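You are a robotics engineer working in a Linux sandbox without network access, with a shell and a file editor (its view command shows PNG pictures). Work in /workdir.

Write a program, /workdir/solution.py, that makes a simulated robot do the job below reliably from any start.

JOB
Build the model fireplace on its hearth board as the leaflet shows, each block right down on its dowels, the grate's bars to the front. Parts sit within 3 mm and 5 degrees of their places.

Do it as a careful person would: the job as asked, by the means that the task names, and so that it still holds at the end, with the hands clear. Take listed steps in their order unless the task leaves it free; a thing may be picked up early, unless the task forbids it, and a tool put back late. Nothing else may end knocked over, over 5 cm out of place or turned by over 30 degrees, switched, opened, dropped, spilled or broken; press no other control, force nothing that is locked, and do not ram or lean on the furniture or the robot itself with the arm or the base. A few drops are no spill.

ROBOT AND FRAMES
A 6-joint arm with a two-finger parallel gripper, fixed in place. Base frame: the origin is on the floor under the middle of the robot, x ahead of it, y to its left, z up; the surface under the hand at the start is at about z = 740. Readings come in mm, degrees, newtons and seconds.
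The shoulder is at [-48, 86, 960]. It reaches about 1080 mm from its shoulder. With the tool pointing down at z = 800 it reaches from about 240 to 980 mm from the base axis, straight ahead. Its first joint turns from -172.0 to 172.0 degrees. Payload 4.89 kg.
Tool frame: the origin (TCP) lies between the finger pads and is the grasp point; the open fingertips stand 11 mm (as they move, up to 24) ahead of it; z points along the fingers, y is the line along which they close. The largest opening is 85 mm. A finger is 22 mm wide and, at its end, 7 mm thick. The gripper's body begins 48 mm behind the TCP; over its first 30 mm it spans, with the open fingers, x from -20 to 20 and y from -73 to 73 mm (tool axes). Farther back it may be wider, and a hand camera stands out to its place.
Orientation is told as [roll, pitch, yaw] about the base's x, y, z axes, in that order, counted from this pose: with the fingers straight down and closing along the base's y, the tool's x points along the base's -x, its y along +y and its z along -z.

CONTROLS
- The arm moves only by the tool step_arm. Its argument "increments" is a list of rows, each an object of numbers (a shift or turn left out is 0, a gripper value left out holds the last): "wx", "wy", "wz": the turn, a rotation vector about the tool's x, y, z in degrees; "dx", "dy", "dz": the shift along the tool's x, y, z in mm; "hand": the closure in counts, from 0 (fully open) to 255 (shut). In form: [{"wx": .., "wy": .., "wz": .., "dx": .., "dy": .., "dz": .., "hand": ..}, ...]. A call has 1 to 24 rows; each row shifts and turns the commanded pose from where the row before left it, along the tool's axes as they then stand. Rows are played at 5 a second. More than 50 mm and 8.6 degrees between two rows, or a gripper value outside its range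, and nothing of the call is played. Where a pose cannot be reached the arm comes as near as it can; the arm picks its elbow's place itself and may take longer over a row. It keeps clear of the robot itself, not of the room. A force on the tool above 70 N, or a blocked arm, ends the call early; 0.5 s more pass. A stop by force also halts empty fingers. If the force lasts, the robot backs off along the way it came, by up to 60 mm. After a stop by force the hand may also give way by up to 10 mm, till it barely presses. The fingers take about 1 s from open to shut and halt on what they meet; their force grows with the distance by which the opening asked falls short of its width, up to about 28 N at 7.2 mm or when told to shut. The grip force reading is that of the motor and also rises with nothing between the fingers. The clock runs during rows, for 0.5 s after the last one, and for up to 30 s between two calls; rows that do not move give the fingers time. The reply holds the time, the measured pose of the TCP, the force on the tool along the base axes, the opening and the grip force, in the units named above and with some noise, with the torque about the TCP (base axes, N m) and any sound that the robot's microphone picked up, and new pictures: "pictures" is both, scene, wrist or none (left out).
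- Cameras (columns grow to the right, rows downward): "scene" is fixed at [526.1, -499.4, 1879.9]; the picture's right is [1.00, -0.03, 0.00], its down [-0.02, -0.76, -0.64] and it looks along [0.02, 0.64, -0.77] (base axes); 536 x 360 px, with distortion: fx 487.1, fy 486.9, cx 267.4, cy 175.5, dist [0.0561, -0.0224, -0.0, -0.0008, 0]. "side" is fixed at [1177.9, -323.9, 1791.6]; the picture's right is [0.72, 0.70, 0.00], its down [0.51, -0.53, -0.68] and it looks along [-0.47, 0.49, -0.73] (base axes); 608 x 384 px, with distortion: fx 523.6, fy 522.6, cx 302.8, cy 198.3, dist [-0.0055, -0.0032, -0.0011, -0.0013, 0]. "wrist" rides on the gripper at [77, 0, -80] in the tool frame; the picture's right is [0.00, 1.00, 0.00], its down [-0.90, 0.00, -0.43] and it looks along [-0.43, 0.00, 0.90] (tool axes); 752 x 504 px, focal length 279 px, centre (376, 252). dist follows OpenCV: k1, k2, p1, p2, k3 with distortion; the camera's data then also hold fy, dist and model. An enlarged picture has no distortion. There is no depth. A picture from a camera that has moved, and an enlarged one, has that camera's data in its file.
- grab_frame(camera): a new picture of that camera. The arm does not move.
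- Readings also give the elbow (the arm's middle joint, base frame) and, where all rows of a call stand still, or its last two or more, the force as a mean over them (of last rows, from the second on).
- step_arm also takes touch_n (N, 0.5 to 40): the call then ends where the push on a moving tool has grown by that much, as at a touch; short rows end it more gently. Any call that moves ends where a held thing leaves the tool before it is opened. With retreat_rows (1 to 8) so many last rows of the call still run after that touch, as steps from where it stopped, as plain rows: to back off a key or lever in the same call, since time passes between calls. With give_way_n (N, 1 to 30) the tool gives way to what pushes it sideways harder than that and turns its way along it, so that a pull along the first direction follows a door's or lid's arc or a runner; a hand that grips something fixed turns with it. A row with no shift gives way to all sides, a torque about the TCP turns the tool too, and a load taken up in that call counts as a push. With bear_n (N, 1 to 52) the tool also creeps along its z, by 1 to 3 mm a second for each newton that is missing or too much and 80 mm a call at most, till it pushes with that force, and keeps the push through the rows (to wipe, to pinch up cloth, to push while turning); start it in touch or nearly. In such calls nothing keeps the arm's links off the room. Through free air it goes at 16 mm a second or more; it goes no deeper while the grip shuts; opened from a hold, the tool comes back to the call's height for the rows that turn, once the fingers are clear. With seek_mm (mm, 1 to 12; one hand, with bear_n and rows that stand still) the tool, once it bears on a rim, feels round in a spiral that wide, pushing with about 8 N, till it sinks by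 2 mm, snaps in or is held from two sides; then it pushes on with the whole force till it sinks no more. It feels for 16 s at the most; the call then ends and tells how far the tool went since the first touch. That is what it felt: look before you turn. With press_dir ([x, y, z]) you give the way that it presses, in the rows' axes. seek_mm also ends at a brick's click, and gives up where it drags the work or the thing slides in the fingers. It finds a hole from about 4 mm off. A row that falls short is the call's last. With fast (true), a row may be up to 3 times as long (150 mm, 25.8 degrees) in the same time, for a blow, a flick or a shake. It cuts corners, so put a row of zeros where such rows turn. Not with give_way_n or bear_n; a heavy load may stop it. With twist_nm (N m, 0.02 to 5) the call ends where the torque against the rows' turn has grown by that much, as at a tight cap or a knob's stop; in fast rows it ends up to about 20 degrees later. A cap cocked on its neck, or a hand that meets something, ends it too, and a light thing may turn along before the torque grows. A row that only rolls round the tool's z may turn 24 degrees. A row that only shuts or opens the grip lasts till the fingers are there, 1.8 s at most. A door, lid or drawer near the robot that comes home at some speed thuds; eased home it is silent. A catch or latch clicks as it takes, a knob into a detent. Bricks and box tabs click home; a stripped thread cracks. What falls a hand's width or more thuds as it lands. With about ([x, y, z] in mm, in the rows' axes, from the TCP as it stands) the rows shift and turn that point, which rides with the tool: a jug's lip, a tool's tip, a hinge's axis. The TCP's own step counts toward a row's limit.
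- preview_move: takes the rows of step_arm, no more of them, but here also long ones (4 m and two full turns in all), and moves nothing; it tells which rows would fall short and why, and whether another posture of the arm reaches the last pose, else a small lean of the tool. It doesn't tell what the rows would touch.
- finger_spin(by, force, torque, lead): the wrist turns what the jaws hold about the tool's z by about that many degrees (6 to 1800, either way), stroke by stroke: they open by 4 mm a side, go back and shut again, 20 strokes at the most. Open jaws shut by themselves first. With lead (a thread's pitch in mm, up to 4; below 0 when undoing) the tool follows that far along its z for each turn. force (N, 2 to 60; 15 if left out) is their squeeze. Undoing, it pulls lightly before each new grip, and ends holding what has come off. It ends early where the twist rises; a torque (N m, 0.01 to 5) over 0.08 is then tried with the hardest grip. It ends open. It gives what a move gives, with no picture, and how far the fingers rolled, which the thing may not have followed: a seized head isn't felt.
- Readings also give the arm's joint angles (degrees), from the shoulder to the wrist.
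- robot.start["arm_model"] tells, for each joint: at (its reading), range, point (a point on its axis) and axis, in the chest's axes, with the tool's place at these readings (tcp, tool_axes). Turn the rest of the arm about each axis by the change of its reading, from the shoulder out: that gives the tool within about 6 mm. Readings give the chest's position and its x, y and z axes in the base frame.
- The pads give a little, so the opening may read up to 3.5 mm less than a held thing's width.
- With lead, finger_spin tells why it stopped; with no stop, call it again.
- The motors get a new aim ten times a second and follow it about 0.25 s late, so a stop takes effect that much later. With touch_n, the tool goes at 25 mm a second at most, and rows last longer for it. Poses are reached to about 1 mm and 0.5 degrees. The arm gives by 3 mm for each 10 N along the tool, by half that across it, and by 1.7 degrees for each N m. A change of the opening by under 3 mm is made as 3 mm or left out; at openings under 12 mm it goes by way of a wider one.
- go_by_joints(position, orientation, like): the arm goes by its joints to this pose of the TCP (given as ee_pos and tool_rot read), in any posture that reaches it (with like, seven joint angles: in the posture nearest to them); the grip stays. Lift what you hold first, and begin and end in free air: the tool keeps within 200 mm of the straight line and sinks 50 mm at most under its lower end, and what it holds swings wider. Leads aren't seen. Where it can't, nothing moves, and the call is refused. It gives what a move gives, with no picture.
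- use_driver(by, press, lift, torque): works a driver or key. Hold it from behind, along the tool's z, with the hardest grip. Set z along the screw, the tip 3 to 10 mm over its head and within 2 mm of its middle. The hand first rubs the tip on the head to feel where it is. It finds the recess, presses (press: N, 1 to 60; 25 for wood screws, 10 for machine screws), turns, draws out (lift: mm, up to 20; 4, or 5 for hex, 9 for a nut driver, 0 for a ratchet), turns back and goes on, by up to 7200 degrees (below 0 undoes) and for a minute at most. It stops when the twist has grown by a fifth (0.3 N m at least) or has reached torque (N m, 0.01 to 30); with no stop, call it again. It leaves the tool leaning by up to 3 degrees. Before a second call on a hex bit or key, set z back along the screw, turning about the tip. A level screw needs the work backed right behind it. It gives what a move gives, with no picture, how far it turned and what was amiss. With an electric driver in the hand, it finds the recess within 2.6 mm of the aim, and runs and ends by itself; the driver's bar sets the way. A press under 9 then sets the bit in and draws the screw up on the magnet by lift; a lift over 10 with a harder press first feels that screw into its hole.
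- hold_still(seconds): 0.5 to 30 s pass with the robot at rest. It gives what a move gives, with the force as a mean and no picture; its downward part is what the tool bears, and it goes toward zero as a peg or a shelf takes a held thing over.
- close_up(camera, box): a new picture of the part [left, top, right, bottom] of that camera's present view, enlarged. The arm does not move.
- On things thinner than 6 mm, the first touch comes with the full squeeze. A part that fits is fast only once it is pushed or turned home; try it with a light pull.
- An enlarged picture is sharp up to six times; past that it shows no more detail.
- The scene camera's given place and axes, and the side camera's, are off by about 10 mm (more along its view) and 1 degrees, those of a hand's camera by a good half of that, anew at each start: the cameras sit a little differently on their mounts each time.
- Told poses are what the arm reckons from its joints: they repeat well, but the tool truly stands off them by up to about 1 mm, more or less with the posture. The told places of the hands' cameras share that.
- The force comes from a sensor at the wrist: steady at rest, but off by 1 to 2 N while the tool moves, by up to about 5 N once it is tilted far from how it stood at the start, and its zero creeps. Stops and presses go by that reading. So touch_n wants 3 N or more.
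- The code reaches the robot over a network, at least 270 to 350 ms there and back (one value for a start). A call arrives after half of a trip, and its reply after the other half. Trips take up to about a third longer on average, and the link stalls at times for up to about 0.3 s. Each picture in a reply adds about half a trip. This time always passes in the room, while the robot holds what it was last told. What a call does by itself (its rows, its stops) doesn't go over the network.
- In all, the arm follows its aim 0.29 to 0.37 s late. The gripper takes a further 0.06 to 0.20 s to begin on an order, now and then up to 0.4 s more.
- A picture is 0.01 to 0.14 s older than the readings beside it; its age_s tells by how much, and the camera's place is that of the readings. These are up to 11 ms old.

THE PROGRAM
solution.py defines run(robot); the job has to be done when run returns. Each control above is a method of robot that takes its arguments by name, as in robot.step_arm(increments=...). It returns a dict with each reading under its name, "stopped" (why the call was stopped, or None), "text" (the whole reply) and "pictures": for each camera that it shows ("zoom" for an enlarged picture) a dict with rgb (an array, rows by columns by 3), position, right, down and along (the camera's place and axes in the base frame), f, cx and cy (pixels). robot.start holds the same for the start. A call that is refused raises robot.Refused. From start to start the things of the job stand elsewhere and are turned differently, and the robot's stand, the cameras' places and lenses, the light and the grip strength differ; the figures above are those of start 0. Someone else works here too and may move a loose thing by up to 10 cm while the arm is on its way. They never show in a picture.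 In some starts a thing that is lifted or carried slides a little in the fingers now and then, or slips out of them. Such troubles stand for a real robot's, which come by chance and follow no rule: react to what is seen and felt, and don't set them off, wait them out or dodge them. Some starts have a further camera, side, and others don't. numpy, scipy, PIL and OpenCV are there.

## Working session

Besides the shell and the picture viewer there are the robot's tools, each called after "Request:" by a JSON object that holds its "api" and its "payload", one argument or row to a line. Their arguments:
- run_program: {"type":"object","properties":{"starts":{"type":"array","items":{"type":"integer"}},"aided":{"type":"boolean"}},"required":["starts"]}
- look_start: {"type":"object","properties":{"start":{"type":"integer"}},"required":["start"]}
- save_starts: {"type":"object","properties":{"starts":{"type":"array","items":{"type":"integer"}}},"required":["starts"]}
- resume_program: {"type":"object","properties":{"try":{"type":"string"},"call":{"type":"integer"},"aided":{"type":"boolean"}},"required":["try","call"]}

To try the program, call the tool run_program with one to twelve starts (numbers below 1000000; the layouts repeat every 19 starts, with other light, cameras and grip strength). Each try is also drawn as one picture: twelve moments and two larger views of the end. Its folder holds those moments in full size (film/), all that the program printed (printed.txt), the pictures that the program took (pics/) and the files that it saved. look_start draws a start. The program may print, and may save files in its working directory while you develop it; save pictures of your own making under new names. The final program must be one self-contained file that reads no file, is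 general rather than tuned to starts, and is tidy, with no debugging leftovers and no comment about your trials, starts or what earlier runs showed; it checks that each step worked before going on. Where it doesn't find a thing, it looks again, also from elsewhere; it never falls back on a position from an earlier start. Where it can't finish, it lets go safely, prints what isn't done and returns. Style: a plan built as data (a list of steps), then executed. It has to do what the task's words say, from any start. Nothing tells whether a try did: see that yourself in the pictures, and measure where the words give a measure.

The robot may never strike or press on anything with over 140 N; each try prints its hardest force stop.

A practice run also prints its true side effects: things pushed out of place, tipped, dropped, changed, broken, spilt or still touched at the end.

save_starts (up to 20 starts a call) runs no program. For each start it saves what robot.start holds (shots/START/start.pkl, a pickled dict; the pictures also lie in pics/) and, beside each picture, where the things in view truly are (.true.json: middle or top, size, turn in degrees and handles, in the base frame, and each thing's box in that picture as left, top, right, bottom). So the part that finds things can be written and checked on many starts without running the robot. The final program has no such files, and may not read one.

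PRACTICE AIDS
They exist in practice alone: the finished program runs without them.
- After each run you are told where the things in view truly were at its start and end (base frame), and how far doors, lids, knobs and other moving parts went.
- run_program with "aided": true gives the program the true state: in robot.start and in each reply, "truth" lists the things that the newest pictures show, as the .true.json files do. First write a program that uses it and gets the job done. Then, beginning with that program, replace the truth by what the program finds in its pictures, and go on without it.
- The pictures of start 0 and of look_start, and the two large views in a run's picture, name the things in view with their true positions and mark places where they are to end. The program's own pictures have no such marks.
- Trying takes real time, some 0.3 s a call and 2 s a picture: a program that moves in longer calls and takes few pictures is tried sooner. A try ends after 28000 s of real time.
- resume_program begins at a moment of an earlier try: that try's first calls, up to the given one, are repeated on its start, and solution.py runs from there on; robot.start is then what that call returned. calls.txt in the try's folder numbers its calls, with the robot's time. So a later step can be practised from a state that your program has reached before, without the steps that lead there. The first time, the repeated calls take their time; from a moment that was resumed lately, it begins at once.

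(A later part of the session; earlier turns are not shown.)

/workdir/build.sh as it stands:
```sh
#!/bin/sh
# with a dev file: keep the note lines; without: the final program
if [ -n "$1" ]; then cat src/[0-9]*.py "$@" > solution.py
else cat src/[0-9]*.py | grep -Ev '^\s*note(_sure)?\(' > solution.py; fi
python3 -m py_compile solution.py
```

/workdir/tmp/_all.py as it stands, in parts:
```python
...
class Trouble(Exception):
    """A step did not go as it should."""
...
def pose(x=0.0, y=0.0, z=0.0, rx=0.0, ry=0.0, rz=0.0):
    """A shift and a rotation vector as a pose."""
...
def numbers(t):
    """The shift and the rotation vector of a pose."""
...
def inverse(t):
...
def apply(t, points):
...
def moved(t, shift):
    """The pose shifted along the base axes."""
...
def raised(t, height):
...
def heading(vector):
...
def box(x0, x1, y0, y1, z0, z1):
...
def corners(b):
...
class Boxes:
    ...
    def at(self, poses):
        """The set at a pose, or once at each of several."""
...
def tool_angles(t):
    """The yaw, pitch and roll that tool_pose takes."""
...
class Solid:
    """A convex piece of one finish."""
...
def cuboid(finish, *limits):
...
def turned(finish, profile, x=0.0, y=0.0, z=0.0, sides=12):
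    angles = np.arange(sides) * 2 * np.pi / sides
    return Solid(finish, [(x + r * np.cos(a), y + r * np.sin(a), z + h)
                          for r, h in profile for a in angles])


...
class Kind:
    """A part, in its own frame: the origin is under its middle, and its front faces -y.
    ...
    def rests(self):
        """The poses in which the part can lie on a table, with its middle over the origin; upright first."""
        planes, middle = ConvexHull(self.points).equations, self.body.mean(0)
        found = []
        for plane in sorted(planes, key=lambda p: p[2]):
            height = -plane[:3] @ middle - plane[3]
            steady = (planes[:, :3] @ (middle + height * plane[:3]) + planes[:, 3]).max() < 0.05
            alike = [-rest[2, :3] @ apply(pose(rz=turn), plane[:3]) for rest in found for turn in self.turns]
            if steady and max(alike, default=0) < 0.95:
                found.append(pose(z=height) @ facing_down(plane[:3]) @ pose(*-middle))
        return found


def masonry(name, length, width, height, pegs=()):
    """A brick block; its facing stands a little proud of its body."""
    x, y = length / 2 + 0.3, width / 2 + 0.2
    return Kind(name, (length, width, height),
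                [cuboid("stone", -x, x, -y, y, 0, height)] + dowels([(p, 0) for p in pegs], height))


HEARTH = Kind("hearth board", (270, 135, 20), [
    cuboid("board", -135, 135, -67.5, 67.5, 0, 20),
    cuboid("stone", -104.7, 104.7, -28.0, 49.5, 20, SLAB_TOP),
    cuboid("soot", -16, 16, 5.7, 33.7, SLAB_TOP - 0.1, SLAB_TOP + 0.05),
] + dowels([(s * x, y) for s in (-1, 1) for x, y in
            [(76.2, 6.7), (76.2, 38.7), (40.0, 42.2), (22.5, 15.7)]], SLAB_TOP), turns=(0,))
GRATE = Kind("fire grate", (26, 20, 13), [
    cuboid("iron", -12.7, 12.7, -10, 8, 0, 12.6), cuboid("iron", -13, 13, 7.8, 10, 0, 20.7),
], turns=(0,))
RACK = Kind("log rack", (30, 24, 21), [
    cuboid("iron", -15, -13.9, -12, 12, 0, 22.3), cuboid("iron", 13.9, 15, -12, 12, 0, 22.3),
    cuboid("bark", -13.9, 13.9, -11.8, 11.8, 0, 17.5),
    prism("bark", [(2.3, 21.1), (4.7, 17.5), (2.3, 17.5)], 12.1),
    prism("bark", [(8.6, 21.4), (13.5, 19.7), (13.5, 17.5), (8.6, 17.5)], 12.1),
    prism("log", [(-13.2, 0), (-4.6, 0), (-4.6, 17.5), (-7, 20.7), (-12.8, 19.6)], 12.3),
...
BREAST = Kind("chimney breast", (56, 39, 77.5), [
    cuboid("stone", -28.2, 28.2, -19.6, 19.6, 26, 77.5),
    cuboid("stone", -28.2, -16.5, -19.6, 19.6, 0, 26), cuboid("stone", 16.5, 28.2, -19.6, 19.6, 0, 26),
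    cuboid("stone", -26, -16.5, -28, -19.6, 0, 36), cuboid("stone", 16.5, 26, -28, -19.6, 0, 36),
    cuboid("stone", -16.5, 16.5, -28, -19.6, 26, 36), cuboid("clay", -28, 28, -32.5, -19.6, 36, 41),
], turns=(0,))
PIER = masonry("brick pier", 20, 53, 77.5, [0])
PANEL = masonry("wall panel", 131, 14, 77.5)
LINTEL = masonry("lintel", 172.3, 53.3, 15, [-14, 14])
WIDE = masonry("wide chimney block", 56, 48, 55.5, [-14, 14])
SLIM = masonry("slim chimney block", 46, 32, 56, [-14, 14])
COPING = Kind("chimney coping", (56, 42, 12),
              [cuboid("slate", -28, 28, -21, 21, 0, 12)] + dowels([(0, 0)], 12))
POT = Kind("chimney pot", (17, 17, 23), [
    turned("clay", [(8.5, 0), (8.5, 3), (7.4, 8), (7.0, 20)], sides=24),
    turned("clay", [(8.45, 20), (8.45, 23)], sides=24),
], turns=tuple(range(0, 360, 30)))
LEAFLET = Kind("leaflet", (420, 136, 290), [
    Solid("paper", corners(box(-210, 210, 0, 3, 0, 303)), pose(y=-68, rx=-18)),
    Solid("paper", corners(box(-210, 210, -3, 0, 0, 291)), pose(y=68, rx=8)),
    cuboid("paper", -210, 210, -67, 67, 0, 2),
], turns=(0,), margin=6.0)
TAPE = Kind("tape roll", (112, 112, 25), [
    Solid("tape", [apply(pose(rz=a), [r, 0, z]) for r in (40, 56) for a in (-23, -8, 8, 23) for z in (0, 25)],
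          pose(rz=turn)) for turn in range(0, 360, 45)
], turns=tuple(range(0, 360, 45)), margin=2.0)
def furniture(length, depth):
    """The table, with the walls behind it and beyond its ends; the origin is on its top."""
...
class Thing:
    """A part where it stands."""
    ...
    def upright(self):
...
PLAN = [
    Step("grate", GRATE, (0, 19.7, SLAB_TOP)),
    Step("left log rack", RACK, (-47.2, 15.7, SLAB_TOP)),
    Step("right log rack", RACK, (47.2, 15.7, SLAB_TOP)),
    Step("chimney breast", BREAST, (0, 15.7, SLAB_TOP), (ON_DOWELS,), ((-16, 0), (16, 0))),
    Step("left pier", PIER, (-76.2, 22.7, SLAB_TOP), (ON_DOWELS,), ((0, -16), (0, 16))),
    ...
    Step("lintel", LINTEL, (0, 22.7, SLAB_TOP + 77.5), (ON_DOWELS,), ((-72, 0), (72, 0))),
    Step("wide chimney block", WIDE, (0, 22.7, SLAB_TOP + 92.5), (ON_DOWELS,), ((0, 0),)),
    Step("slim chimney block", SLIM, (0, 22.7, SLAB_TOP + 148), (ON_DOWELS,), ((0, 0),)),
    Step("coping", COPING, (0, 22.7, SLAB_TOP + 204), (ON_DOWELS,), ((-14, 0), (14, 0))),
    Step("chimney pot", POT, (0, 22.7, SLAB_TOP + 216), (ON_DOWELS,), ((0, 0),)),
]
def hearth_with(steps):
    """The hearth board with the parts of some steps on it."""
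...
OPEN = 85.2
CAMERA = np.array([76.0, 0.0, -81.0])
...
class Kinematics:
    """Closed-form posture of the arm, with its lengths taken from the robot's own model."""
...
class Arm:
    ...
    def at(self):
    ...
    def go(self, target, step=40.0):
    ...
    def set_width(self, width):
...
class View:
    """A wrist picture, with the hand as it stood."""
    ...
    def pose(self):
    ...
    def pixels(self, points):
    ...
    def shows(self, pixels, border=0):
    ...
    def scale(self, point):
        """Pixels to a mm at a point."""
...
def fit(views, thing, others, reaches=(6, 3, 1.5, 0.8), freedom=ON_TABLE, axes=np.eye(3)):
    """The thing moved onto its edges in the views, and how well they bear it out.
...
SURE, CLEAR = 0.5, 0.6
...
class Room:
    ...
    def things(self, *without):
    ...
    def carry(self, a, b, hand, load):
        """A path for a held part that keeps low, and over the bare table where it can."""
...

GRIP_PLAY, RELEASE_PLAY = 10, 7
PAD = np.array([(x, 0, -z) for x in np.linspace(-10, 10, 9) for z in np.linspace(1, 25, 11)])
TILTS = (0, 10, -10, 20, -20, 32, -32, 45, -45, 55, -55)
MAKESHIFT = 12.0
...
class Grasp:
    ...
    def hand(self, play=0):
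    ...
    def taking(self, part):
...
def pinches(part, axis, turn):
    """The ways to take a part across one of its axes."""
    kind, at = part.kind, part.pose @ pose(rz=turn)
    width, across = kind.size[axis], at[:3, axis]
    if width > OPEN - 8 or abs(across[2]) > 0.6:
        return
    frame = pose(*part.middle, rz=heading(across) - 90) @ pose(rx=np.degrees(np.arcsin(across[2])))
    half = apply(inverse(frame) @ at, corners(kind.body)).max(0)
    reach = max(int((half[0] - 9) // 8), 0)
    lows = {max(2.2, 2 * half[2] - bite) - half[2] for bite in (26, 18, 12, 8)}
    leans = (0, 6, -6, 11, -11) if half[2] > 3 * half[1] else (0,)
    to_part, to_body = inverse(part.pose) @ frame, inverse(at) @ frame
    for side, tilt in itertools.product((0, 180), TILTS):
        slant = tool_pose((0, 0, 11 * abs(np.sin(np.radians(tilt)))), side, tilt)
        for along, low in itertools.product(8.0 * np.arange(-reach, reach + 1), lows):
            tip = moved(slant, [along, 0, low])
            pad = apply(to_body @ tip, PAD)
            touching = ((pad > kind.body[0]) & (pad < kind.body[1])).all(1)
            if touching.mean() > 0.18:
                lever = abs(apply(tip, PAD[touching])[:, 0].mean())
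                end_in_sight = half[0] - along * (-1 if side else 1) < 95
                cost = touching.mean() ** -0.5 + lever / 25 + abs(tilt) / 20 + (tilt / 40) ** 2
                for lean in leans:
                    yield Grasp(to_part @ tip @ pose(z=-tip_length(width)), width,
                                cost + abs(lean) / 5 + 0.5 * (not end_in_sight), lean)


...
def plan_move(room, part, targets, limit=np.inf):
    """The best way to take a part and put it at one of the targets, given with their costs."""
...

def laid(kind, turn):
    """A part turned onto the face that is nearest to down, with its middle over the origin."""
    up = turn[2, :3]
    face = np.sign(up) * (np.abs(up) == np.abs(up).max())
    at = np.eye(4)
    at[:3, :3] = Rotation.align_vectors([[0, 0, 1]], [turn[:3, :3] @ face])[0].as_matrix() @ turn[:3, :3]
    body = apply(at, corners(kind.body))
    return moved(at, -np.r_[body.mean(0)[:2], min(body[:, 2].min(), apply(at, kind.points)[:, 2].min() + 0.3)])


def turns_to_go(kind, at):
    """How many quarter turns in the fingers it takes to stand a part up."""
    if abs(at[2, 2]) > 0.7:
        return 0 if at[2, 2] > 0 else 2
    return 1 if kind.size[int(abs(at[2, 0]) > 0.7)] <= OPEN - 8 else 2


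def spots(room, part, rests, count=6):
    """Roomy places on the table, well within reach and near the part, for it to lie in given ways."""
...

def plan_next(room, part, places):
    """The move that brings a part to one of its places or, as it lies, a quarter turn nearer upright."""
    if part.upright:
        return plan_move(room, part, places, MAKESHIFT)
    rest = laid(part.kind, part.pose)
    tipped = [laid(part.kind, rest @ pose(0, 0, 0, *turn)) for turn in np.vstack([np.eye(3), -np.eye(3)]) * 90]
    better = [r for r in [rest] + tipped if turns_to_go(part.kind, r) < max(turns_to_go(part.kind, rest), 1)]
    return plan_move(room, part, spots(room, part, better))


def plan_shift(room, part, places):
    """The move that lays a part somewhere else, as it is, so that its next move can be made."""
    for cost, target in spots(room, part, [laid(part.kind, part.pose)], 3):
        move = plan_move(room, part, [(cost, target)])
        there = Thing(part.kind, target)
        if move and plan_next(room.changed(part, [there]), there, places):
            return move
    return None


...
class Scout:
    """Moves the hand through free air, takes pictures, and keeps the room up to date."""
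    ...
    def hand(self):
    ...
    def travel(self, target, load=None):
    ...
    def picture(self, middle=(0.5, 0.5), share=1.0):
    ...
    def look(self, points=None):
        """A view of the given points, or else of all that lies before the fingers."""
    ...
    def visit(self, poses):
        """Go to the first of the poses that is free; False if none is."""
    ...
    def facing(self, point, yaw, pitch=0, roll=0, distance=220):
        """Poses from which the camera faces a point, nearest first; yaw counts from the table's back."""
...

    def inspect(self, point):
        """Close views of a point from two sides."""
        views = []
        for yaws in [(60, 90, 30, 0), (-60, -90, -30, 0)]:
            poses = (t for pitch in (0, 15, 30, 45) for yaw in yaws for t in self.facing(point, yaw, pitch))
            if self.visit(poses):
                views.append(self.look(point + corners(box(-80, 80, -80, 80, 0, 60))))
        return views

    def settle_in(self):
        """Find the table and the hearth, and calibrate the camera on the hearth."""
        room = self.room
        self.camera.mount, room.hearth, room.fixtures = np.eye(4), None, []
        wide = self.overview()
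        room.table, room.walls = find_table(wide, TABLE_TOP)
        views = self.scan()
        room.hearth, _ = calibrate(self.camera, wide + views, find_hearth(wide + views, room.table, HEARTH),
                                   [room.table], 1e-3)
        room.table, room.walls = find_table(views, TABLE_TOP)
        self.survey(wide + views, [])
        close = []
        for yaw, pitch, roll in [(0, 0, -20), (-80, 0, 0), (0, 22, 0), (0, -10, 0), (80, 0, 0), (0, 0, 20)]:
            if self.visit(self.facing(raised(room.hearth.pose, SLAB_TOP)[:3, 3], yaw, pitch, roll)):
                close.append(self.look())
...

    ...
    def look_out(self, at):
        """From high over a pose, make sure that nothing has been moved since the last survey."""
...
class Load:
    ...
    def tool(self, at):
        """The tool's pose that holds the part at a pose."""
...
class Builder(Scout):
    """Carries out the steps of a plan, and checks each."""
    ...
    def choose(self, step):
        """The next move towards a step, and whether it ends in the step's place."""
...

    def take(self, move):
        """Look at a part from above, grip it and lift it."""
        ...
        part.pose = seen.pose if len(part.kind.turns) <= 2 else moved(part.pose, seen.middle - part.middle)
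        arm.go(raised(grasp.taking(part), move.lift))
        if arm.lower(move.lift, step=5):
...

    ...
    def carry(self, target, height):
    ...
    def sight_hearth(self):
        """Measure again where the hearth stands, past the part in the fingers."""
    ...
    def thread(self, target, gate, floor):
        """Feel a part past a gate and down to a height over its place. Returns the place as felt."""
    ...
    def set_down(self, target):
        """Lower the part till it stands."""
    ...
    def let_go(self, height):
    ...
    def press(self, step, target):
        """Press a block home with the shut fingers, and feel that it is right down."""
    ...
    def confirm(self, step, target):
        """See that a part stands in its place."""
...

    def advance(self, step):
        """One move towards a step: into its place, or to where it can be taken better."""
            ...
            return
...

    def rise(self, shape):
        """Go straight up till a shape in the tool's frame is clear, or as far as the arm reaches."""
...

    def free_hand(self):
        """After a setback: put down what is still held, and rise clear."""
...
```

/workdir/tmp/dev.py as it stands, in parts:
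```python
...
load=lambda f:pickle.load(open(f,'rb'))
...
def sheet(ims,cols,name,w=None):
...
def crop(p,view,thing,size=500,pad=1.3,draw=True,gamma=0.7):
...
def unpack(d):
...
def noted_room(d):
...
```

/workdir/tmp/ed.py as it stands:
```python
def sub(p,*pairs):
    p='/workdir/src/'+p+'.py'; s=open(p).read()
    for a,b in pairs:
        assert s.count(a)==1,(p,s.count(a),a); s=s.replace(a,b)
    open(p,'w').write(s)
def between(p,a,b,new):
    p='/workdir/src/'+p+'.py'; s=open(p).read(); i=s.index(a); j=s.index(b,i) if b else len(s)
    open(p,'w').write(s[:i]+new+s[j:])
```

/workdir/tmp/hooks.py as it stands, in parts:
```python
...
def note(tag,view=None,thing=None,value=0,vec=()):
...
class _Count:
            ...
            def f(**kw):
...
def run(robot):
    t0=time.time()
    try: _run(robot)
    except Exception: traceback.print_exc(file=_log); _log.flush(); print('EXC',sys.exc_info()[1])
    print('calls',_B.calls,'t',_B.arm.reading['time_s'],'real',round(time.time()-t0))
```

View /workdir/tmp/o.png

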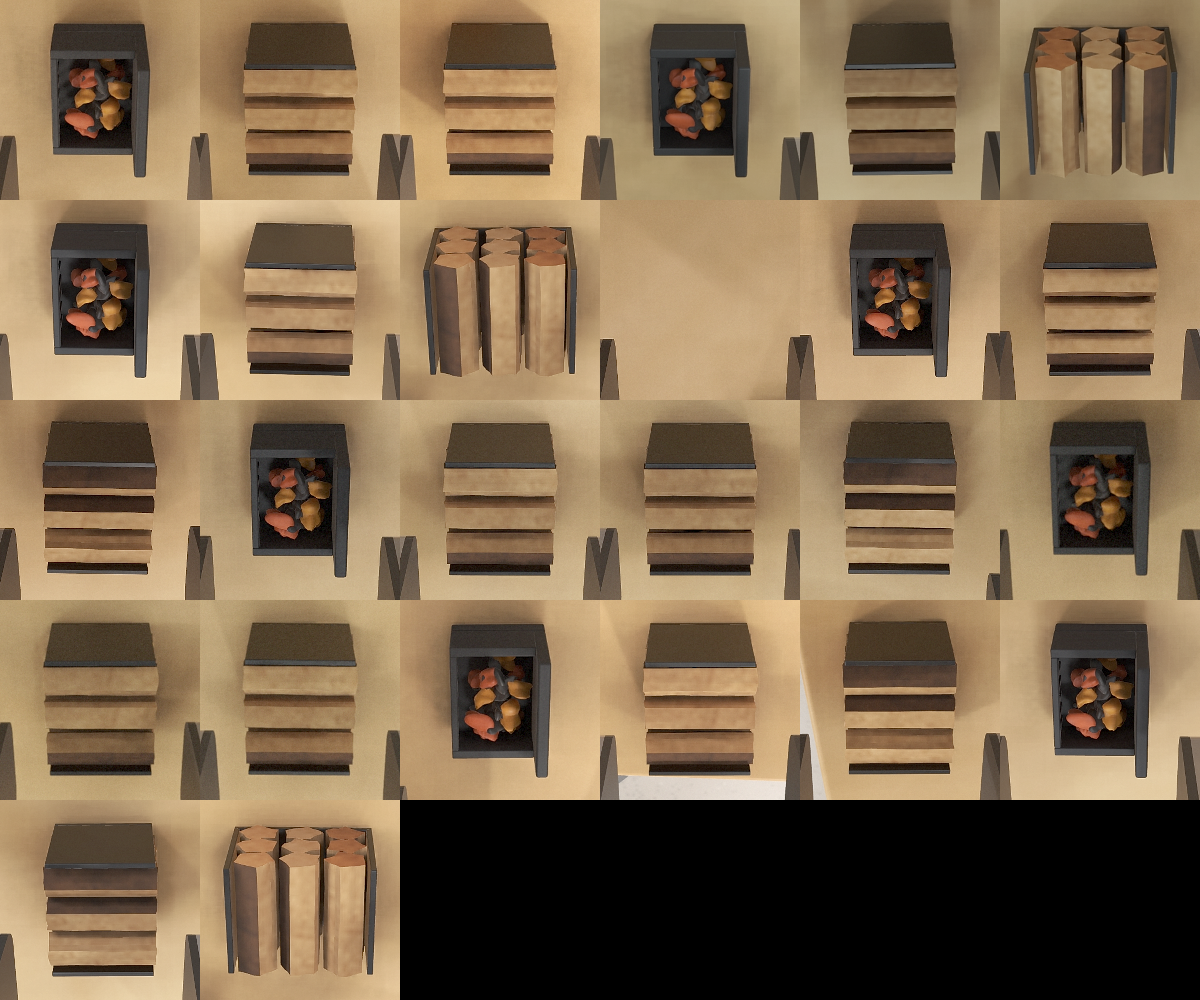

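```bash
cd /workdir && grep -l "left the tool" runs/*/log.txt runs/*/calls.txt 2>/dev/null; grep -H "stop c" runs/01[2-4]*/log.txt | sed 's/the commanded pose is now the measured one//' | cut -c1-170; sed -n 218,226p runs/013_start1/calls.txt | cut -c1-200; ls runs/013_start1 | tail -22 | tr '\n' ' '
```

```text
runs/008_start0/log.txt
runs/010_start2/log.txt
runs/010_start6/log.txt
runs/013_start1/log.txt
runs/014_start0/log.txt
runs/014_start2/log.txt
runs/013_start1/log.txt:    stop c224: stopped in row 7: the held thing left the tool;  [-235.  210.   47.]
runs/014_start0/log.txt:    stop c69: stopped in row 7: the held thing left the tool;  [-102. -140.   30.]
runs/014_start2/log.txt:    stop c281: stopped in row 7: the held thing left the tool;  [-337.   25.   50.]
218 427.9 s close_up
219 429.4 s step_arm
220 432.5 s step_arm
221 434.2 s step_arm
222 434.6 s close_up
223 436.6 s step_arm
224 439.8 s step_arm
225 441.3 s step_arm
226 444.8 s step_arm
n066_held.pkl n067_hearth.pkl n069_held.pkl n070_placed.pkl n073_lookout.pkl n074_pre.pkl n076_gripped.pkl n078_survey.pkl n079_survey.pkl n081_survey.pkl n082_survey.pkl n084_survey.pkl n085_survey.pkl n087_survey.pkl n088_survey.pkl n090_survey.pkl n091_survey.pkl n093_survey.pkl n094_survey.pkl pics printed.txt solution.py 
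```

```bash
cd /workdir && cat > tmp/t19.py <<'E'
exec(open('/workdir/tmp/dev.py').read())
d=load(sys.argv[1]); vs=unpack(d)
t=[x for x in d['truth'] if x['name'].endswith(sys.argv[2])]; print(t, len(vs))
c=np.array(t[0]['centre']); th=Thing(Kind('x',(0,0,0),[cuboid('stone',-50,50,-50,50,-10,10)]),pose(*c))
vs=[v for v in vs if v.shows(v.pixels(c),20)]; vs=sorted(vs,key=lambda v:-v.scale(c))[:6]
sheet([crop(v.picture,v,th,400,draw=False) for v in vs],3,'tmp/o.png')
E
python3 tmp/t19.py runs/013_start1/n079_survey.pkl panel
```

```text
[{'name': 'brick wall panel', 'centre': [535.0, 493.0, 747.0], 'size': [131.0, 14.0, 78.0], 'yaw': -42.0, 'tilt': 90, 'foot_top_z': [740.0, 754.0]}] 13
```

View /workdir/tmp/o.png

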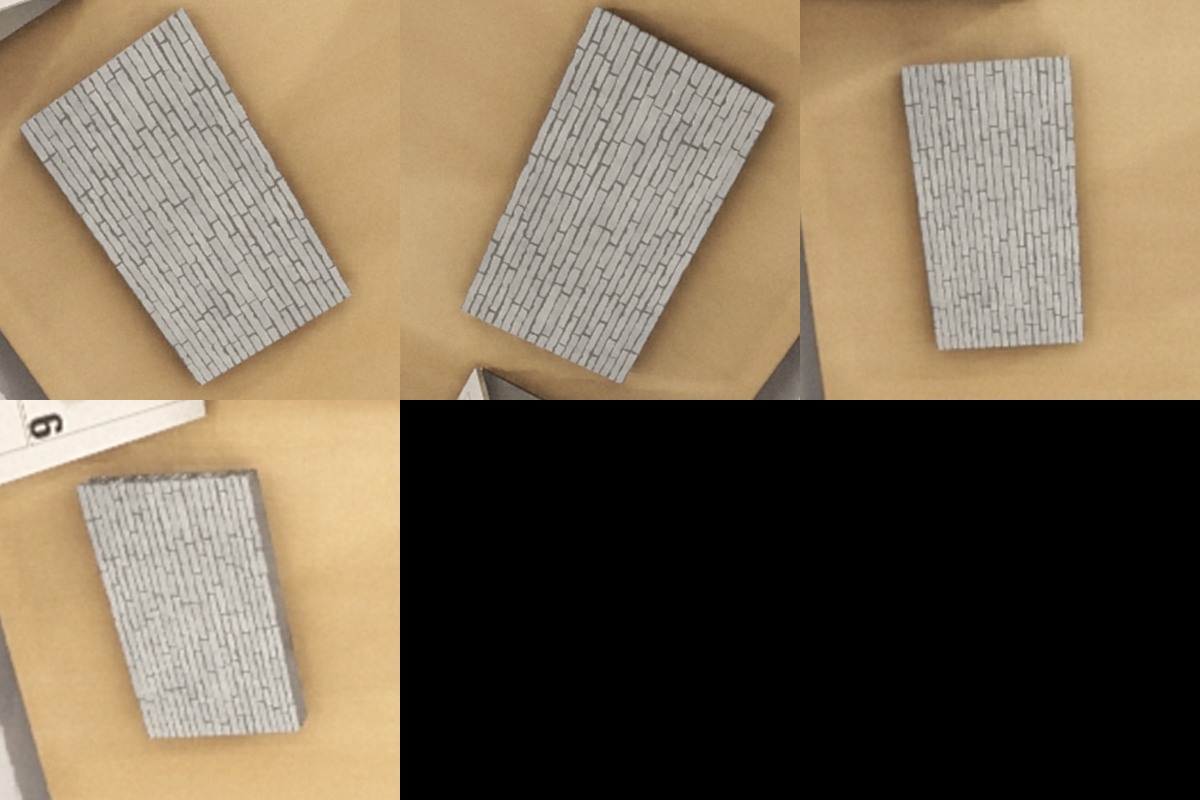

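```bash
cd /workdir && cat > tmp/mkres.py <<'E'
# usage: mkres.py NOTE.pkl -> tmp/res.py (restores camera, room and done steps when a try is resumed)
import pickle,sys,base64,glob,os
d=pickle.load(open(sys.argv[1],'rb')); d.pop('views'); d.pop('truth')
run=os.path.dirname(sys.argv[1]); s=int(run.split('start')[-1])
st=pickle.load(open(f'{run}/start.pkl','rb')) if os.path.exists(f'{run}/start.pkl') else pickle.load(open(f'/workdir/shots/{s%19}/start.pkl','rb'))
d['start']={k:st[k] for k in('arm_model','chest position','ee_pos')}
open('/workdir/tmp/res.py','w').write('''
import base64
_D=pickle.loads(base64.b64decode(%r))
_ki=Kinematics.__init__
Kinematics.__init__=lambda s,start:_ki(s,_D['start'])
_bi2=Builder.__init__
def _binit2(self,robot):
    robot.start.setdefault('pictures',{}); robot.start['pictures']['wrist']=robot.grab_frame(camera='wrist')['pictures']['wrist']
    if 'ee_pos' not in robot.start: robot.start.update({k:v for k,v in robot.hold_still(seconds=0.5).items() if k!='pictures'})
    _bi2(self,robot); d=_D; room=self.room
    ALLK={k.name:k for k in [HEARTH,GRATE,RACK,BREAST,PIER,PANEL,LINTEL,WIDE,SLIM,COPING,POT,LEAFLET,TAPE]}
    self.camera.mount,self.camera.zoom,self.camera.wood=d['mount'],d['zoom'],d['wood']
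    self.done=[s for s in PLAN if s.name in d['done']]; self.calibrated=True
    for n,p,size in d['things']:
        if n=='table': room.table,room.walls=[Thing(k,p) for k in furniture(*size[:2])]
        elif n=='hearth board': room.hearth=Thing(hearth_with(self.done),p)
        elif n in("leaflet","tape roll"): room.fixtures.append(Thing(ALLK[n],p))
        elif n in ALLK: room.loose.append(Thing(ALLK[n],p))
    if d['clutter']: room.fixtures.append(Thing(Kind('clutter',(0,0,0),[Solid('stone',o,f) for o,f in d['clutter']]),np.eye(4)))
    self.lens=View(self.camera,self.picture(),Thing(self.hand(),self.arm.at)); self.rig=inverse(self.arm.at)@self.lens.told
Builder.__init__=_binit2
'''%base64.b64encode(pickle.dumps(d)))
E
python3 - <<'E'
s=open('/workdir/tmp/hooks.py').read()
s=s.replace("    t0=time.time()\n","    t0=time.time()\n    if 'arm_model' in robot.start: pickle.dump({k:robot.start[k] for k in('arm_model','chest position','ee_pos')},open('start.pkl','wb'))\n")
open('/workdir/tmp/hooks.py','w').write(s)
E
cat > tmp/e1.py <<'E'
def _run(robot):
    b=Builder(robot); b.free_hand(); c=np.array([535.,493,747]); vs=[]
    for yaw,pitch in [(0,35),(180,35),(150,45),(-150,45),(120,45),(-120,45),(180,15)]:
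        if b.visit(b.facing(c,yaw,pitch,distance=160)): vs.append(b.look(c+corners(box(-80,80,-80,80,0,20)))); print(yaw,pitch)
    note('exp',vs)
E
python3 tmp/mkres.py runs/013_start1/n079_survey.pkl && ./build.sh tmp/hooks.py tmp/res.py tmp/e1.py
```

```text
(no output)
```

Request:
{"api": "resume_program", "payload": {
  "try": "013_start1",
  "call": 224,
  "aided": true
}}

```text
start 1: the program ran to its end; ended at 450 s after 5 calls; force stops 0; side effects: none; picture: runs/015_start1/film.png
truly, at the start (base frame, mm): hearth board middle [628.0, 223.0, 762.0], turned -42.0 degrees; log rack middle [467.0, 344.0, 751.0], turned -130.0 degrees; brick pier middle [488.0, 128.0, 782.0], turned 67.0 degrees; log rack middle [570.0, 121.0, 751.0], turned -163.0 degrees; brick pier middle [689.0, 18.0, 782.0], turned 170.0 degrees; fire grate middle [465.0, 410.0, 750.0], turned -65.0 degrees; chimney breast middle [741.0, -41.0, 779.0], turned 165.0 degrees; brick wall panel middle [584.0, 527.0, 779.0], turned -42.0 degrees; brick lintel middle [965.0, 27.0, 751.0], turned -17.0 degrees; wide chimney block middle [409.0, 276.0, 771.0], turned -169.0 degrees; slim chimney block middle [876.0, -45.0, 772.0], turned -89.0 degrees; chimney coping middle [398.0, 382.0, 749.0], turned -118.0 degrees; chimney pot middle [663.0, -102.0, 751.0], turned 36.0 degrees
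truly, at the end (base frame, mm): hearth board middle [628.0, 223.0, 762.0], turned -42.0 degrees; log rack middle [604.0, 267.0, 788.0], turned -42.0 degrees; brick pier middle [699.0, 190.0, 819.0], turned 138.0 degrees; log rack middle [674.0, 205.0, 788.0], turned -42.0 degrees; brick pier middle [586.0, 291.0, 819.0], turned 139.0 degrees; fire grate middle [642.0, 237.0, 787.0], turned -42.0 degrees; chimney breast middle [634.0, 230.0, 816.0], turned -42.0 degrees; brick wall panel middle [535.0, 493.0, 747.0], turned -42.0 degrees; brick lintel middle [965.0, 27.0, 751.0], turned -17.0 degrees; wide chimney block middle [409.0, 276.0, 771.0], turned -169.0 degrees; slim chimney block middle [876.0, -45.0, 772.0], turned -89.0 degrees; chimney coping middle [398.0, 382.0, 749.0], turned -118.0 degrees; chimney pot middle [663.0, -102.0, 751.0], turned 36.0 degrees; glue bottle middle [396.0, 679.0, 827.0], turned -35.0 degrees; leaflet middle [785.0, 313.0, 885.0], turned -45.0 degrees
0 35
calls 4 t 449.1 real 8
```

```bash
cd /workdir && cat > tmp/t20.py <<'E'
exec(open('/workdir/tmp/dev.py').read())
vs=sum([unpack(load(f)) for f in sys.argv[2:]],[])
sheet([v.picture['rgb'][...,::-1] for v in vs],int(sys.argv[1]),'tmp/o.png',w=min(752,1200//int(sys.argv[1])))
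E
python3 tmp/t20.py 1 runs/015_start1/n*_exp.pkl
```

```text
(no output)
```

View /workdir/tmp/o.png

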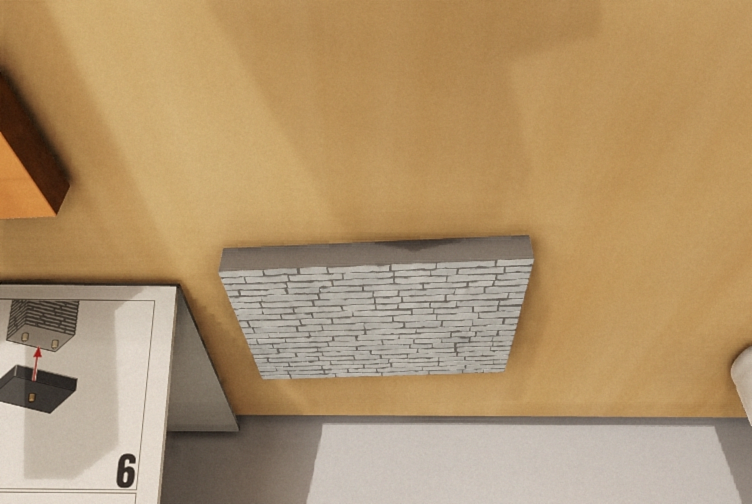

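```bash
cd /workdir && python3 - <<'E'
import sys; sys.path.insert(0,'tmp')
from ed import *
sub('50_room',('width > OPEN - 8 or','width > WIDEST or'),('<= OPEN - 8 else','<= WIDEST else'),('GRIP_PLAY, RELEASE_PLAY = 10, 7','GRIP_PLAY, RELEASE_PLAY = 10, 7\nWIDEST = 78.0'))
sub('20_parts',('SLAB_TOP + 92.5','SLAB_TOP + 92.6'),('SLAB_TOP + 148)','SLAB_TOP + 148.3)'),('SLAB_TOP + 204)','SLAB_TOP + 204.6)'),('SLAB_TOP + 216)','SLAB_TOP + 216.6)'),
('56, 48, 55.5','56, 48, 55.7'),('46, 32, 56,','46, 32, 56.3,'),('172.3, 53.3, 15,','172.3, 53.3, 15.1,'))
E
cat > tmp/e2.py <<'E'
class _Stop(BaseException): pass
_adv=Builder.advance
def _advance(self,step):
    if step is PLAN[7]: raise _Stop
    _adv(self,step)
    if step not in self.done:
        t=self.room.loose[-1]; vs=[]
        for s in (1,-1):
            yaw=heading(s*t.pose[:3,2])-heading(self.room.table.pose[:,1])
            if not t.upright and self.visit(p for dy in(0,30,-30,60,-60) for pitch in (30,15) for p in self.facing(t.middle,yaw+dy,pitch,distance=180)): vs.append(self.look(t.points))
        if vs: note('exp',vs)
Builder.advance=_advance
_run0=_run
def _run(robot):
    try: _run0(robot)
    except _Stop: pass
SETBACKS=3
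E
./build.sh tmp/hooks.py tmp/res.py tmp/e2.py
```

```text
(no output)
```

Request:
{"api": "resume_program", "payload": {
  "try": "013_start1",
  "call": 224,
  "aided": true
}}

```text
start 1: the program ran to its end; ended at 568 s after 56 calls; force stops 0; side effects: fp wall is still touched; picture: runs/016_start1/film.png
truly, at the start (base frame, mm): hearth board middle [628.0, 223.0, 762.0], turned -42.0 degrees; log rack middle [467.0, 344.0, 751.0], turned -130.0 degrees; brick pier middle [488.0, 128.0, 782.0], turned 67.0 degrees; log rack middle [570.0, 121.0, 751.0], turned -163.0 degrees; brick pier middle [689.0, 18.0, 782.0], turned 170.0 degrees; fire grate middle [465.0, 410.0, 750.0], turned -65.0 degrees; chimney breast middle [741.0, -41.0, 779.0], turned 165.0 degrees; brick wall panel middle [584.0, 527.0, 779.0], turned -42.0 degrees; brick lintel middle [965.0, 27.0, 751.0], turned -17.0 degrees; wide chimney block middle [409.0, 276.0, 771.0], turned -169.0 degrees; slim chimney block middle [876.0, -45.0, 772.0], turned -89.0 degrees; chimney coping middle [398.0, 382.0, 749.0], turned -118.0 degrees; chimney pot middle [663.0, -102.0, 751.0], turned 36.0 degrees
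truly, at the end (base frame, mm): hearth board middle [628.0, 223.0, 762.0], turned -42.0 degrees; brick pier middle [699.0, 190.0, 819.0], turned 138.0 degrees; log rack middle [674.0, 205.0, 788.0], turned -42.0 degrees; brick pier middle [586.0, 291.0, 819.0], turned 139.0 degrees; chimney breast middle [634.0, 230.0, 816.0], turned -42.0 degrees; brick wall panel middle [973.0, -212.0, 845.0], turned 165.0 degrees; brick lintel middle [965.0, 27.0, 751.0], turned -17.0 degrees; wide chimney block middle [409.0, 276.0, 771.0], turned -169.0 degrees; slim chimney block middle [876.0, -45.0, 772.0], turned -89.0 degrees; chimney coping middle [398.0, 382.0, 749.0], turned -118.0 degrees; chimney pot middle [663.0, -102.0, 751.0], turned 36.0 degrees; masking tape middle [1117.0, -56.0, 752.0], turned -135.0 degrees
truly, parts that move: door lever turns from 0 (shut) to 40 (open) degrees: -0 at the start, -0 to -0 on the way, -0 at the end
c18 the hearth board is not in sight
c53 the wall panel is not in sight
c55 there is no free way for the hand
EXC there is no free way for the hand
calls 55 t 567.8 real 132
```

```bash
cd /workdir && cut -c1-200 runs/016_start1/log.txt | head -20; python3 tmp/t20.py 4 $(ls runs/016_start1/n*_survey.pkl | head -1)
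```

```text
  1 c18 TROUBLE the hearth board is not in sight 0.00 [] 
  2 c35 survey     1.00 [9.2, 6.7, 6.3, 8.1, 8.8] 
  3 c53 survey     2.00 [9.2, 5.1, 6.3, 8.1, 8.8, 6.1] 
  4 c53 TROUBLE the wall panel is not in sight 0.00 [] 
  5 c55 TROUBLE there is no free way for the hand 0.00 [] 
Traceback (most recent call last):
  File "solution.py", line 1853, in run
    try: _run(robot)
         ~~~~^^^^^^^
  File "solution.py", line 1891, in _run
    try: _run0(robot)
         ~~~~~^^^^^^^
  File "solution.py", line 1799, in run
    builder.visit(builder.facing(raised(builder.room.hearth.pose, 150)[:3, 3], 0, 45, distance=260))
    ~~~~~~~~~~~~~^^^^^^^^^^^^^^^^^^^^^^^^^^^^^^^^^^^^^^^^^^^^^^^^^^^^^^^^^^^^^^^^^^^^^^^^^^^^^^^^^^^
  File "solution.py", line 1449, in visit
    self.travel(at)
    ~~~~~~~~~~~^^^^
  File "solution.py", line 1428, in travel
    self.arm.follow(self.room.route(self.arm.aim, target, shape))
```

View /workdir/runs/016_start1/film.png

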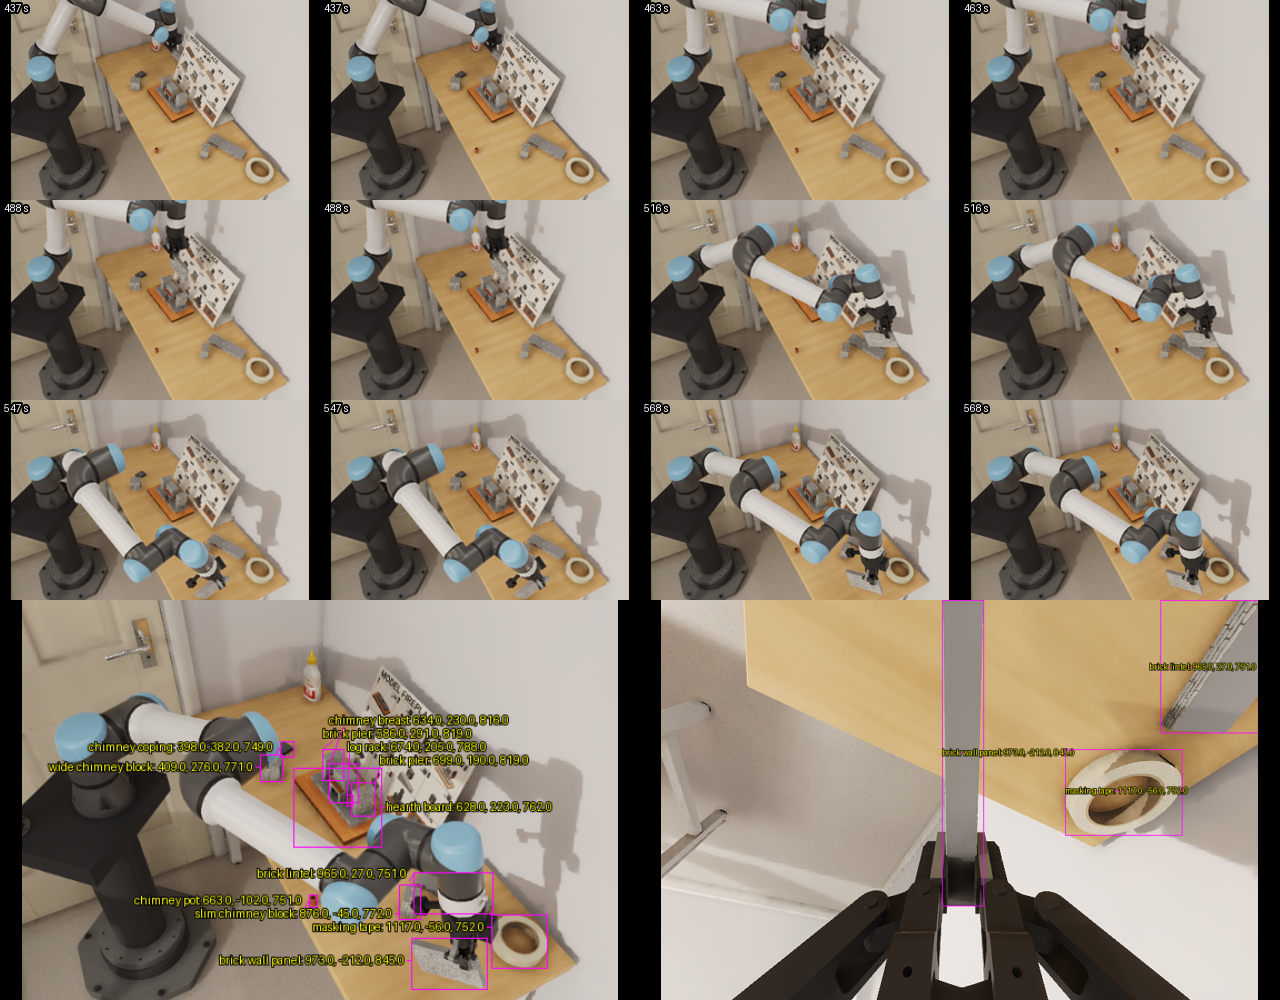

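Request:
{"api": "resume_program", "payload": {
  "try": "013_start1",
  "call": 227,
  "aided": true
}}

```text
start 1: the program ran to its end; ended at 618 s after 75 calls; force stops 0; side effects: fp wall is still touched; picture: runs/017_start1/film.png
truly, at the start (base frame, mm): hearth board middle [628.0, 223.0, 762.0], turned -42.0 degrees; log rack middle [467.0, 344.0, 751.0], turned -130.0 degrees; brick pier middle [488.0, 128.0, 782.0], turned 67.0 degrees; log rack middle [570.0, 121.0, 751.0], turned -163.0 degrees; brick pier middle [689.0, 18.0, 782.0], turned 170.0 degrees; fire grate middle [465.0, 410.0, 750.0], turned -65.0 degrees; chimney breast middle [741.0, -41.0, 779.0], turned 165.0 degrees; brick wall panel middle [584.0, 527.0, 779.0], turned -42.0 degrees; brick lintel middle [965.0, 27.0, 751.0], turned -17.0 degrees; wide chimney block middle [409.0, 276.0, 771.0], turned -169.0 degrees; slim chimney block middle [876.0, -45.0, 772.0], turned -89.0 degrees; chimney coping middle [398.0, 382.0, 749.0], turned -118.0 degrees; chimney pot middle [663.0, -102.0, 751.0], turned 36.0 degrees
truly, at the end (base frame, mm): hearth board middle [628.0, 223.0, 762.0], turned -42.0 degrees; log rack middle [604.0, 267.0, 788.0], turned -42.0 degrees; brick pier middle [699.0, 190.0, 819.0], turned 138.0 degrees; log rack middle [674.0, 205.0, 788.0], turned -42.0 degrees; brick pier middle [586.0, 291.0, 819.0], turned 139.0 degrees; chimney breast middle [634.0, 230.0, 816.0], turned -42.0 degrees; brick wall panel middle [554.0, 151.0, 971.0], turned -135.0 degrees; brick lintel middle [965.0, 27.0, 751.0], turned -17.0 degrees; wide chimney block middle [409.0, 276.0, 771.0], turned -169.0 degrees; slim chimney block middle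 [876.0, -45.0, 772.0], turned -89.0 degrees; chimney coping middle [398.0, 382.0, 749.0], turned -118.0 degrees; chimney pot middle [663.0, -102.0, 751.0], turned 36.0 degrees; leaflet middle [785.0, 313.0, 885.0], turned -45.0 degrees
truly, parts that move: door lever turns from 0 (shut) to 40 (open) degrees: -0 at the start, -0 to -0 on the way, -0 at the end
c37 the wall panel is not in sight
c55 the hearth board is not in sight
c72 the hearth board is not in sight
Not done: wall panel, lintel, wide chimney block, slim chimney block, coping, chimney pot
calls 74 t 617.6 real 179
```

```bash
cd /workdir
python3 - <<'E'
import sys; sys.path.insert(0,'tmp')
from ed import *
between('50_room','def laid(kind, turn):','def turns_to_go','''def lying(kind, at):
    """The way to lie on the table that is nearest to a pose, with the middle over the origin."""
    rest = max(kind.flat_rests, key=lambda rest: rest[2, :3] @ at[2, :3])
    turn = at[:3, :3] @ rest[:3, :3].T
    return pose(rz=heading([turn[0, 0] + turn[1, 1], turn[1, 0] - turn[0, 1]])) @ rest


''')
between('50_room','def plan_next(','def plan_shift','''def plan_next(room, part, places):
    """The move that brings a part to one of its places or, as it lies, a quarter turn nearer upright."""
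    if part.upright:
        return plan_move(room, part, places, MAKESHIFT)
    better = [rest for rest in part.kind.flat_rests
              if turns_to_go(part.kind, rest) < max(turns_to_go(part.kind, part.pose), 1)]
    return plan_move(room, part, spots(room, part, better))


''')
sub('50_room',('[laid(part.kind, part.pose)], 3)','[lying(part.kind, part.pose)], 3)'))
sub('70_build',('[laid(part.kind, part.pose)]','[lying(part.kind, part.pose)]'))
sub('20_parts',('''        return found


def masonry''','''        return found

    @functools.cached_property
    def flat_rests(self):
        """Those of its rests that are on a face of its body, in all their likenesses."""
        rests = self.rests[:1] + [rest @ pose(rz=turn) for rest in self.rests[1:] for turn in self.turns]
        return [rest for rest in rests if np.abs(rest[2, :3]).max() > 0.999]


def masonry'''))
E
cat > tmp/t21.py <<'E'
exec(open('/workdir/tmp/dev.py').read())
for k in [GRATE,RACK,BREAST,PIER,PANEL,LINTEL,WIDE,SLIM,COPING,POT]:
    print(k.name,[tuple(np.round(r[2,:3],2).tolist()) for r in k.rests],len(k.flat_rests))
E
python3 tmp/t21.py
```

```text
fire grate [(0.0, 0.0, 1.0), (-1.0, 0.02, -0.0), (1.0, 0.02, -0.0), (0.0, 1.0, 0.0), (0.0, -1.0, 0.0), (0.0, 0.41, -0.91)] 5
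log rack [(0.0, 0.0, 1.0), (-1.0, 0.0, 0.0), (1.0, 0.0, 0.0), (0.0, -1.0, 0.0), (0.0, 1.0, 0.0), (0.0, 0.0, -1.0)] 6
chimney breast [(0.0, 0.0, 1.0), (0.0, 0.99, 0.12), (1.0, 0.0, 0.0), (-1.0, 0.0, 0.0), (0.0, -1.0, 0.0), (0.0, 0.94, -0.33), (0.0, 0.0, -1.0)] 5
brick pier [(0.0, 0.0, 1.0), (0.0, 1.0, 0.0), (1.0, 0.0, 0.0), (0.0, 0.27, -0.96)] 5
wall panel [(0.0, 0.0, 1.0), (0.0, 1.0, 0.0), (-1.0, 0.0, 0.0), (0.0, 0.0, -1.0)] 7
lintel [(0.0, 0.0, 1.0), (1.0, 0.0, 0.0), (0.0, -1.0, 0.0), (0.0, -0.27, -0.96)] 5
wide chimney block [(0.0, 0.0, 1.0), (-1.0, 0.0, 0.0), (0.0, 1.0, 0.0), (-0.48, 0.0, -0.88), (0.0, -0.29, -0.96)] 5
slim chimney block [(0.0, 0.0, 1.0), (-1.0, 0.0, 0.0), (0.0, 1.0, 0.0), (0.0, -0.43, -0.9), (0.0, 0.0, -1.0)] 7
chimney coping [(0.0, 0.0, 1.0), (0.0, 1.0, 0.0), (-1.0, 0.0, 0.0), (0.0, 0.34, -0.94), (-0.25, 0.0, -0.97)] 5
chimney pot [(0.0, 0.0, 1.0), (-0.99, 0.13, 0.0), (0.0, 0.0, -1.0)] 13
```

```bash
cd /workdir && python3 - <<'E'
import sys; sys.path.insert(0,'tmp')
from ed import *
sub('20_parts',('angles = np.arange(sides) * 2 * np.pi / sides','angles = (np.arange(sides) + 0.5) * 2 * np.pi / sides'),
('key=lambda p: p[2]):','key=lambda p: (round(p[2], 2), -np.abs(p[:2]).max())):'),
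('if np.abs(rest[2, :3]).max() > 0.999]','if np.abs(rest[2, :3]).max() > 0.999]'))
between('60_scout','    def inspect(self, point):','    def settle_in','''    def inspect(self, point):
        """Close views of a point from all round."""
        views = []
        for side in (-135, -45, 45, 135):
            ways = [way for slant in (35, 25, 12) for way in
                    [(side, slant - 11, 0), (side + 90, -11, slant), (side - 90, -11, -slant)]]
            if self.visit(t for way in ways for t in self.facing(point, *way, distance=190)[:3]):
                views.append(self.look(point + corners(box(-70, 70, -70, 70, 0, 60))))
        return views

''')
between('70_build','    def advance(self, step):','    def rise','''    def relocate(self, move):
        """Put a part down elsewhere on the table."""
        self.carry(move.target, move.drop)
        self.set_down(move.target)
        self.let_go(move.drop)
        self.room.loose.append(Thing(move.part.kind, move.target))

    def install(self, step, move):
        """Put a part into its place on the hearth."""
        room = self.room
        place = inverse(room.hearth.pose) @ move.target
        self.carry(move.target, move.drop)
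        self.sight_hearth()
        target = felt = room.hearth.pose @ place
        self.arm.go(raised(self.load.tool(target), move.drop))
        for gate, floor in zip(step.gates, [gate.level + 6 for gate in step.gates[1:]] + [0]):
            felt = self.thread(felt, gate, floor)
        if not step.gates:
            self.set_down(target)
        self.let_go(move.drop)
        self.confirm(step, target)
        room.hearth = Thing(hearth_with(self.done + [step]), room.hearth.pose)
        if step.press:
            self.press(step, self.place(step))
        self.done.append(step)

    def advance(self, step):
        """One move towards a step: into its place, or to where it can be taken better."""
        move, final = self.choose(step)
        note("== " + step.name, None, None, final, np.r_[tool_angles(move.grasp.tool), move.grasp.tool[:3, 3], move.lift, move.drop, 10 * move.part.pose[2, :3]])
        if self.aim_at(move):
            self.take(move)
            self.install(step, move) if final else self.relocate(move)

''')
between('70_build','    def take(self, move):','        arm.go(raised(grasp.taking(part), move.lift))','''    def aim_at(self, move):
        """Look at a part from just above. Returns whether it faces the way that the move was planned for."""
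        room, part, grasp = self.room, move.part, move.grasp
        self.arm.set_width(grasp.width + GRIP_PLAY)
        self.look_out(grasp.taking(part))
        self.travel(raised(grasp.taking(part), move.lift))
        view = self.look(part.points)
        turns = (0, 90, 180, 270) if part.kind.turns == (0,) and part.upright else (0,)
        fits = [fit([view], Thing(part.kind, part.pose @ pose(rz=turn)), room.things(part)) for turn in turns]
        seen, sure = best = max(fits, key=lambda f: f[1])
        note("pre", view, seen, sure, numbers(inverse(part.pose) @ seen.pose))
        if sure < SURE:
            raise Trouble(f"the {part.kind.name} is no longer where it was")
        round_part = len(part.kind.turns) > 2 and part.upright
        part.pose = moved(part.pose, seen.middle - part.middle) if round_part else seen.pose
        return best is fits[0]

    def take(self, move):
        """Grip a part and lift it."""
        arm, room, part, grasp = self.arm, self.room, move.part, move.grasp
''')
E
python3 tmp/t21.py | tail -1
cat > tmp/t22.py <<'E'
exec(open('/workdir/tmp/dev.py').read())
room=noted_room(load('runs/013_start1/n079_survey.pkl')); sc=Scout.__new__(Scout); sc.room=room
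for way in [(45,24,0),(135,-11,35),(-45,-11,-35)]:
    t=sc.facing(np.zeros(3),*way)[0]; c=apply(t,CAMERA)@room.table.pose[:3,:3]; print(way,c,heading(-c)-90)
E
python3 tmp/t22.py
```

```text
chimney pot [(0.0, 0.0, 1.0), (0.0, -1.0, 0.0), (0.0, 0.0, -1.0)] 17
(45, 24, 0) [ 90.43 -90.43 179.06] 45.0
(135, -11, 35) [-80.73  94.16 181.76] -139.38969189786147
(-45, -11, -35) [-94.16  80.73 181.76] -130.61030810213856
```

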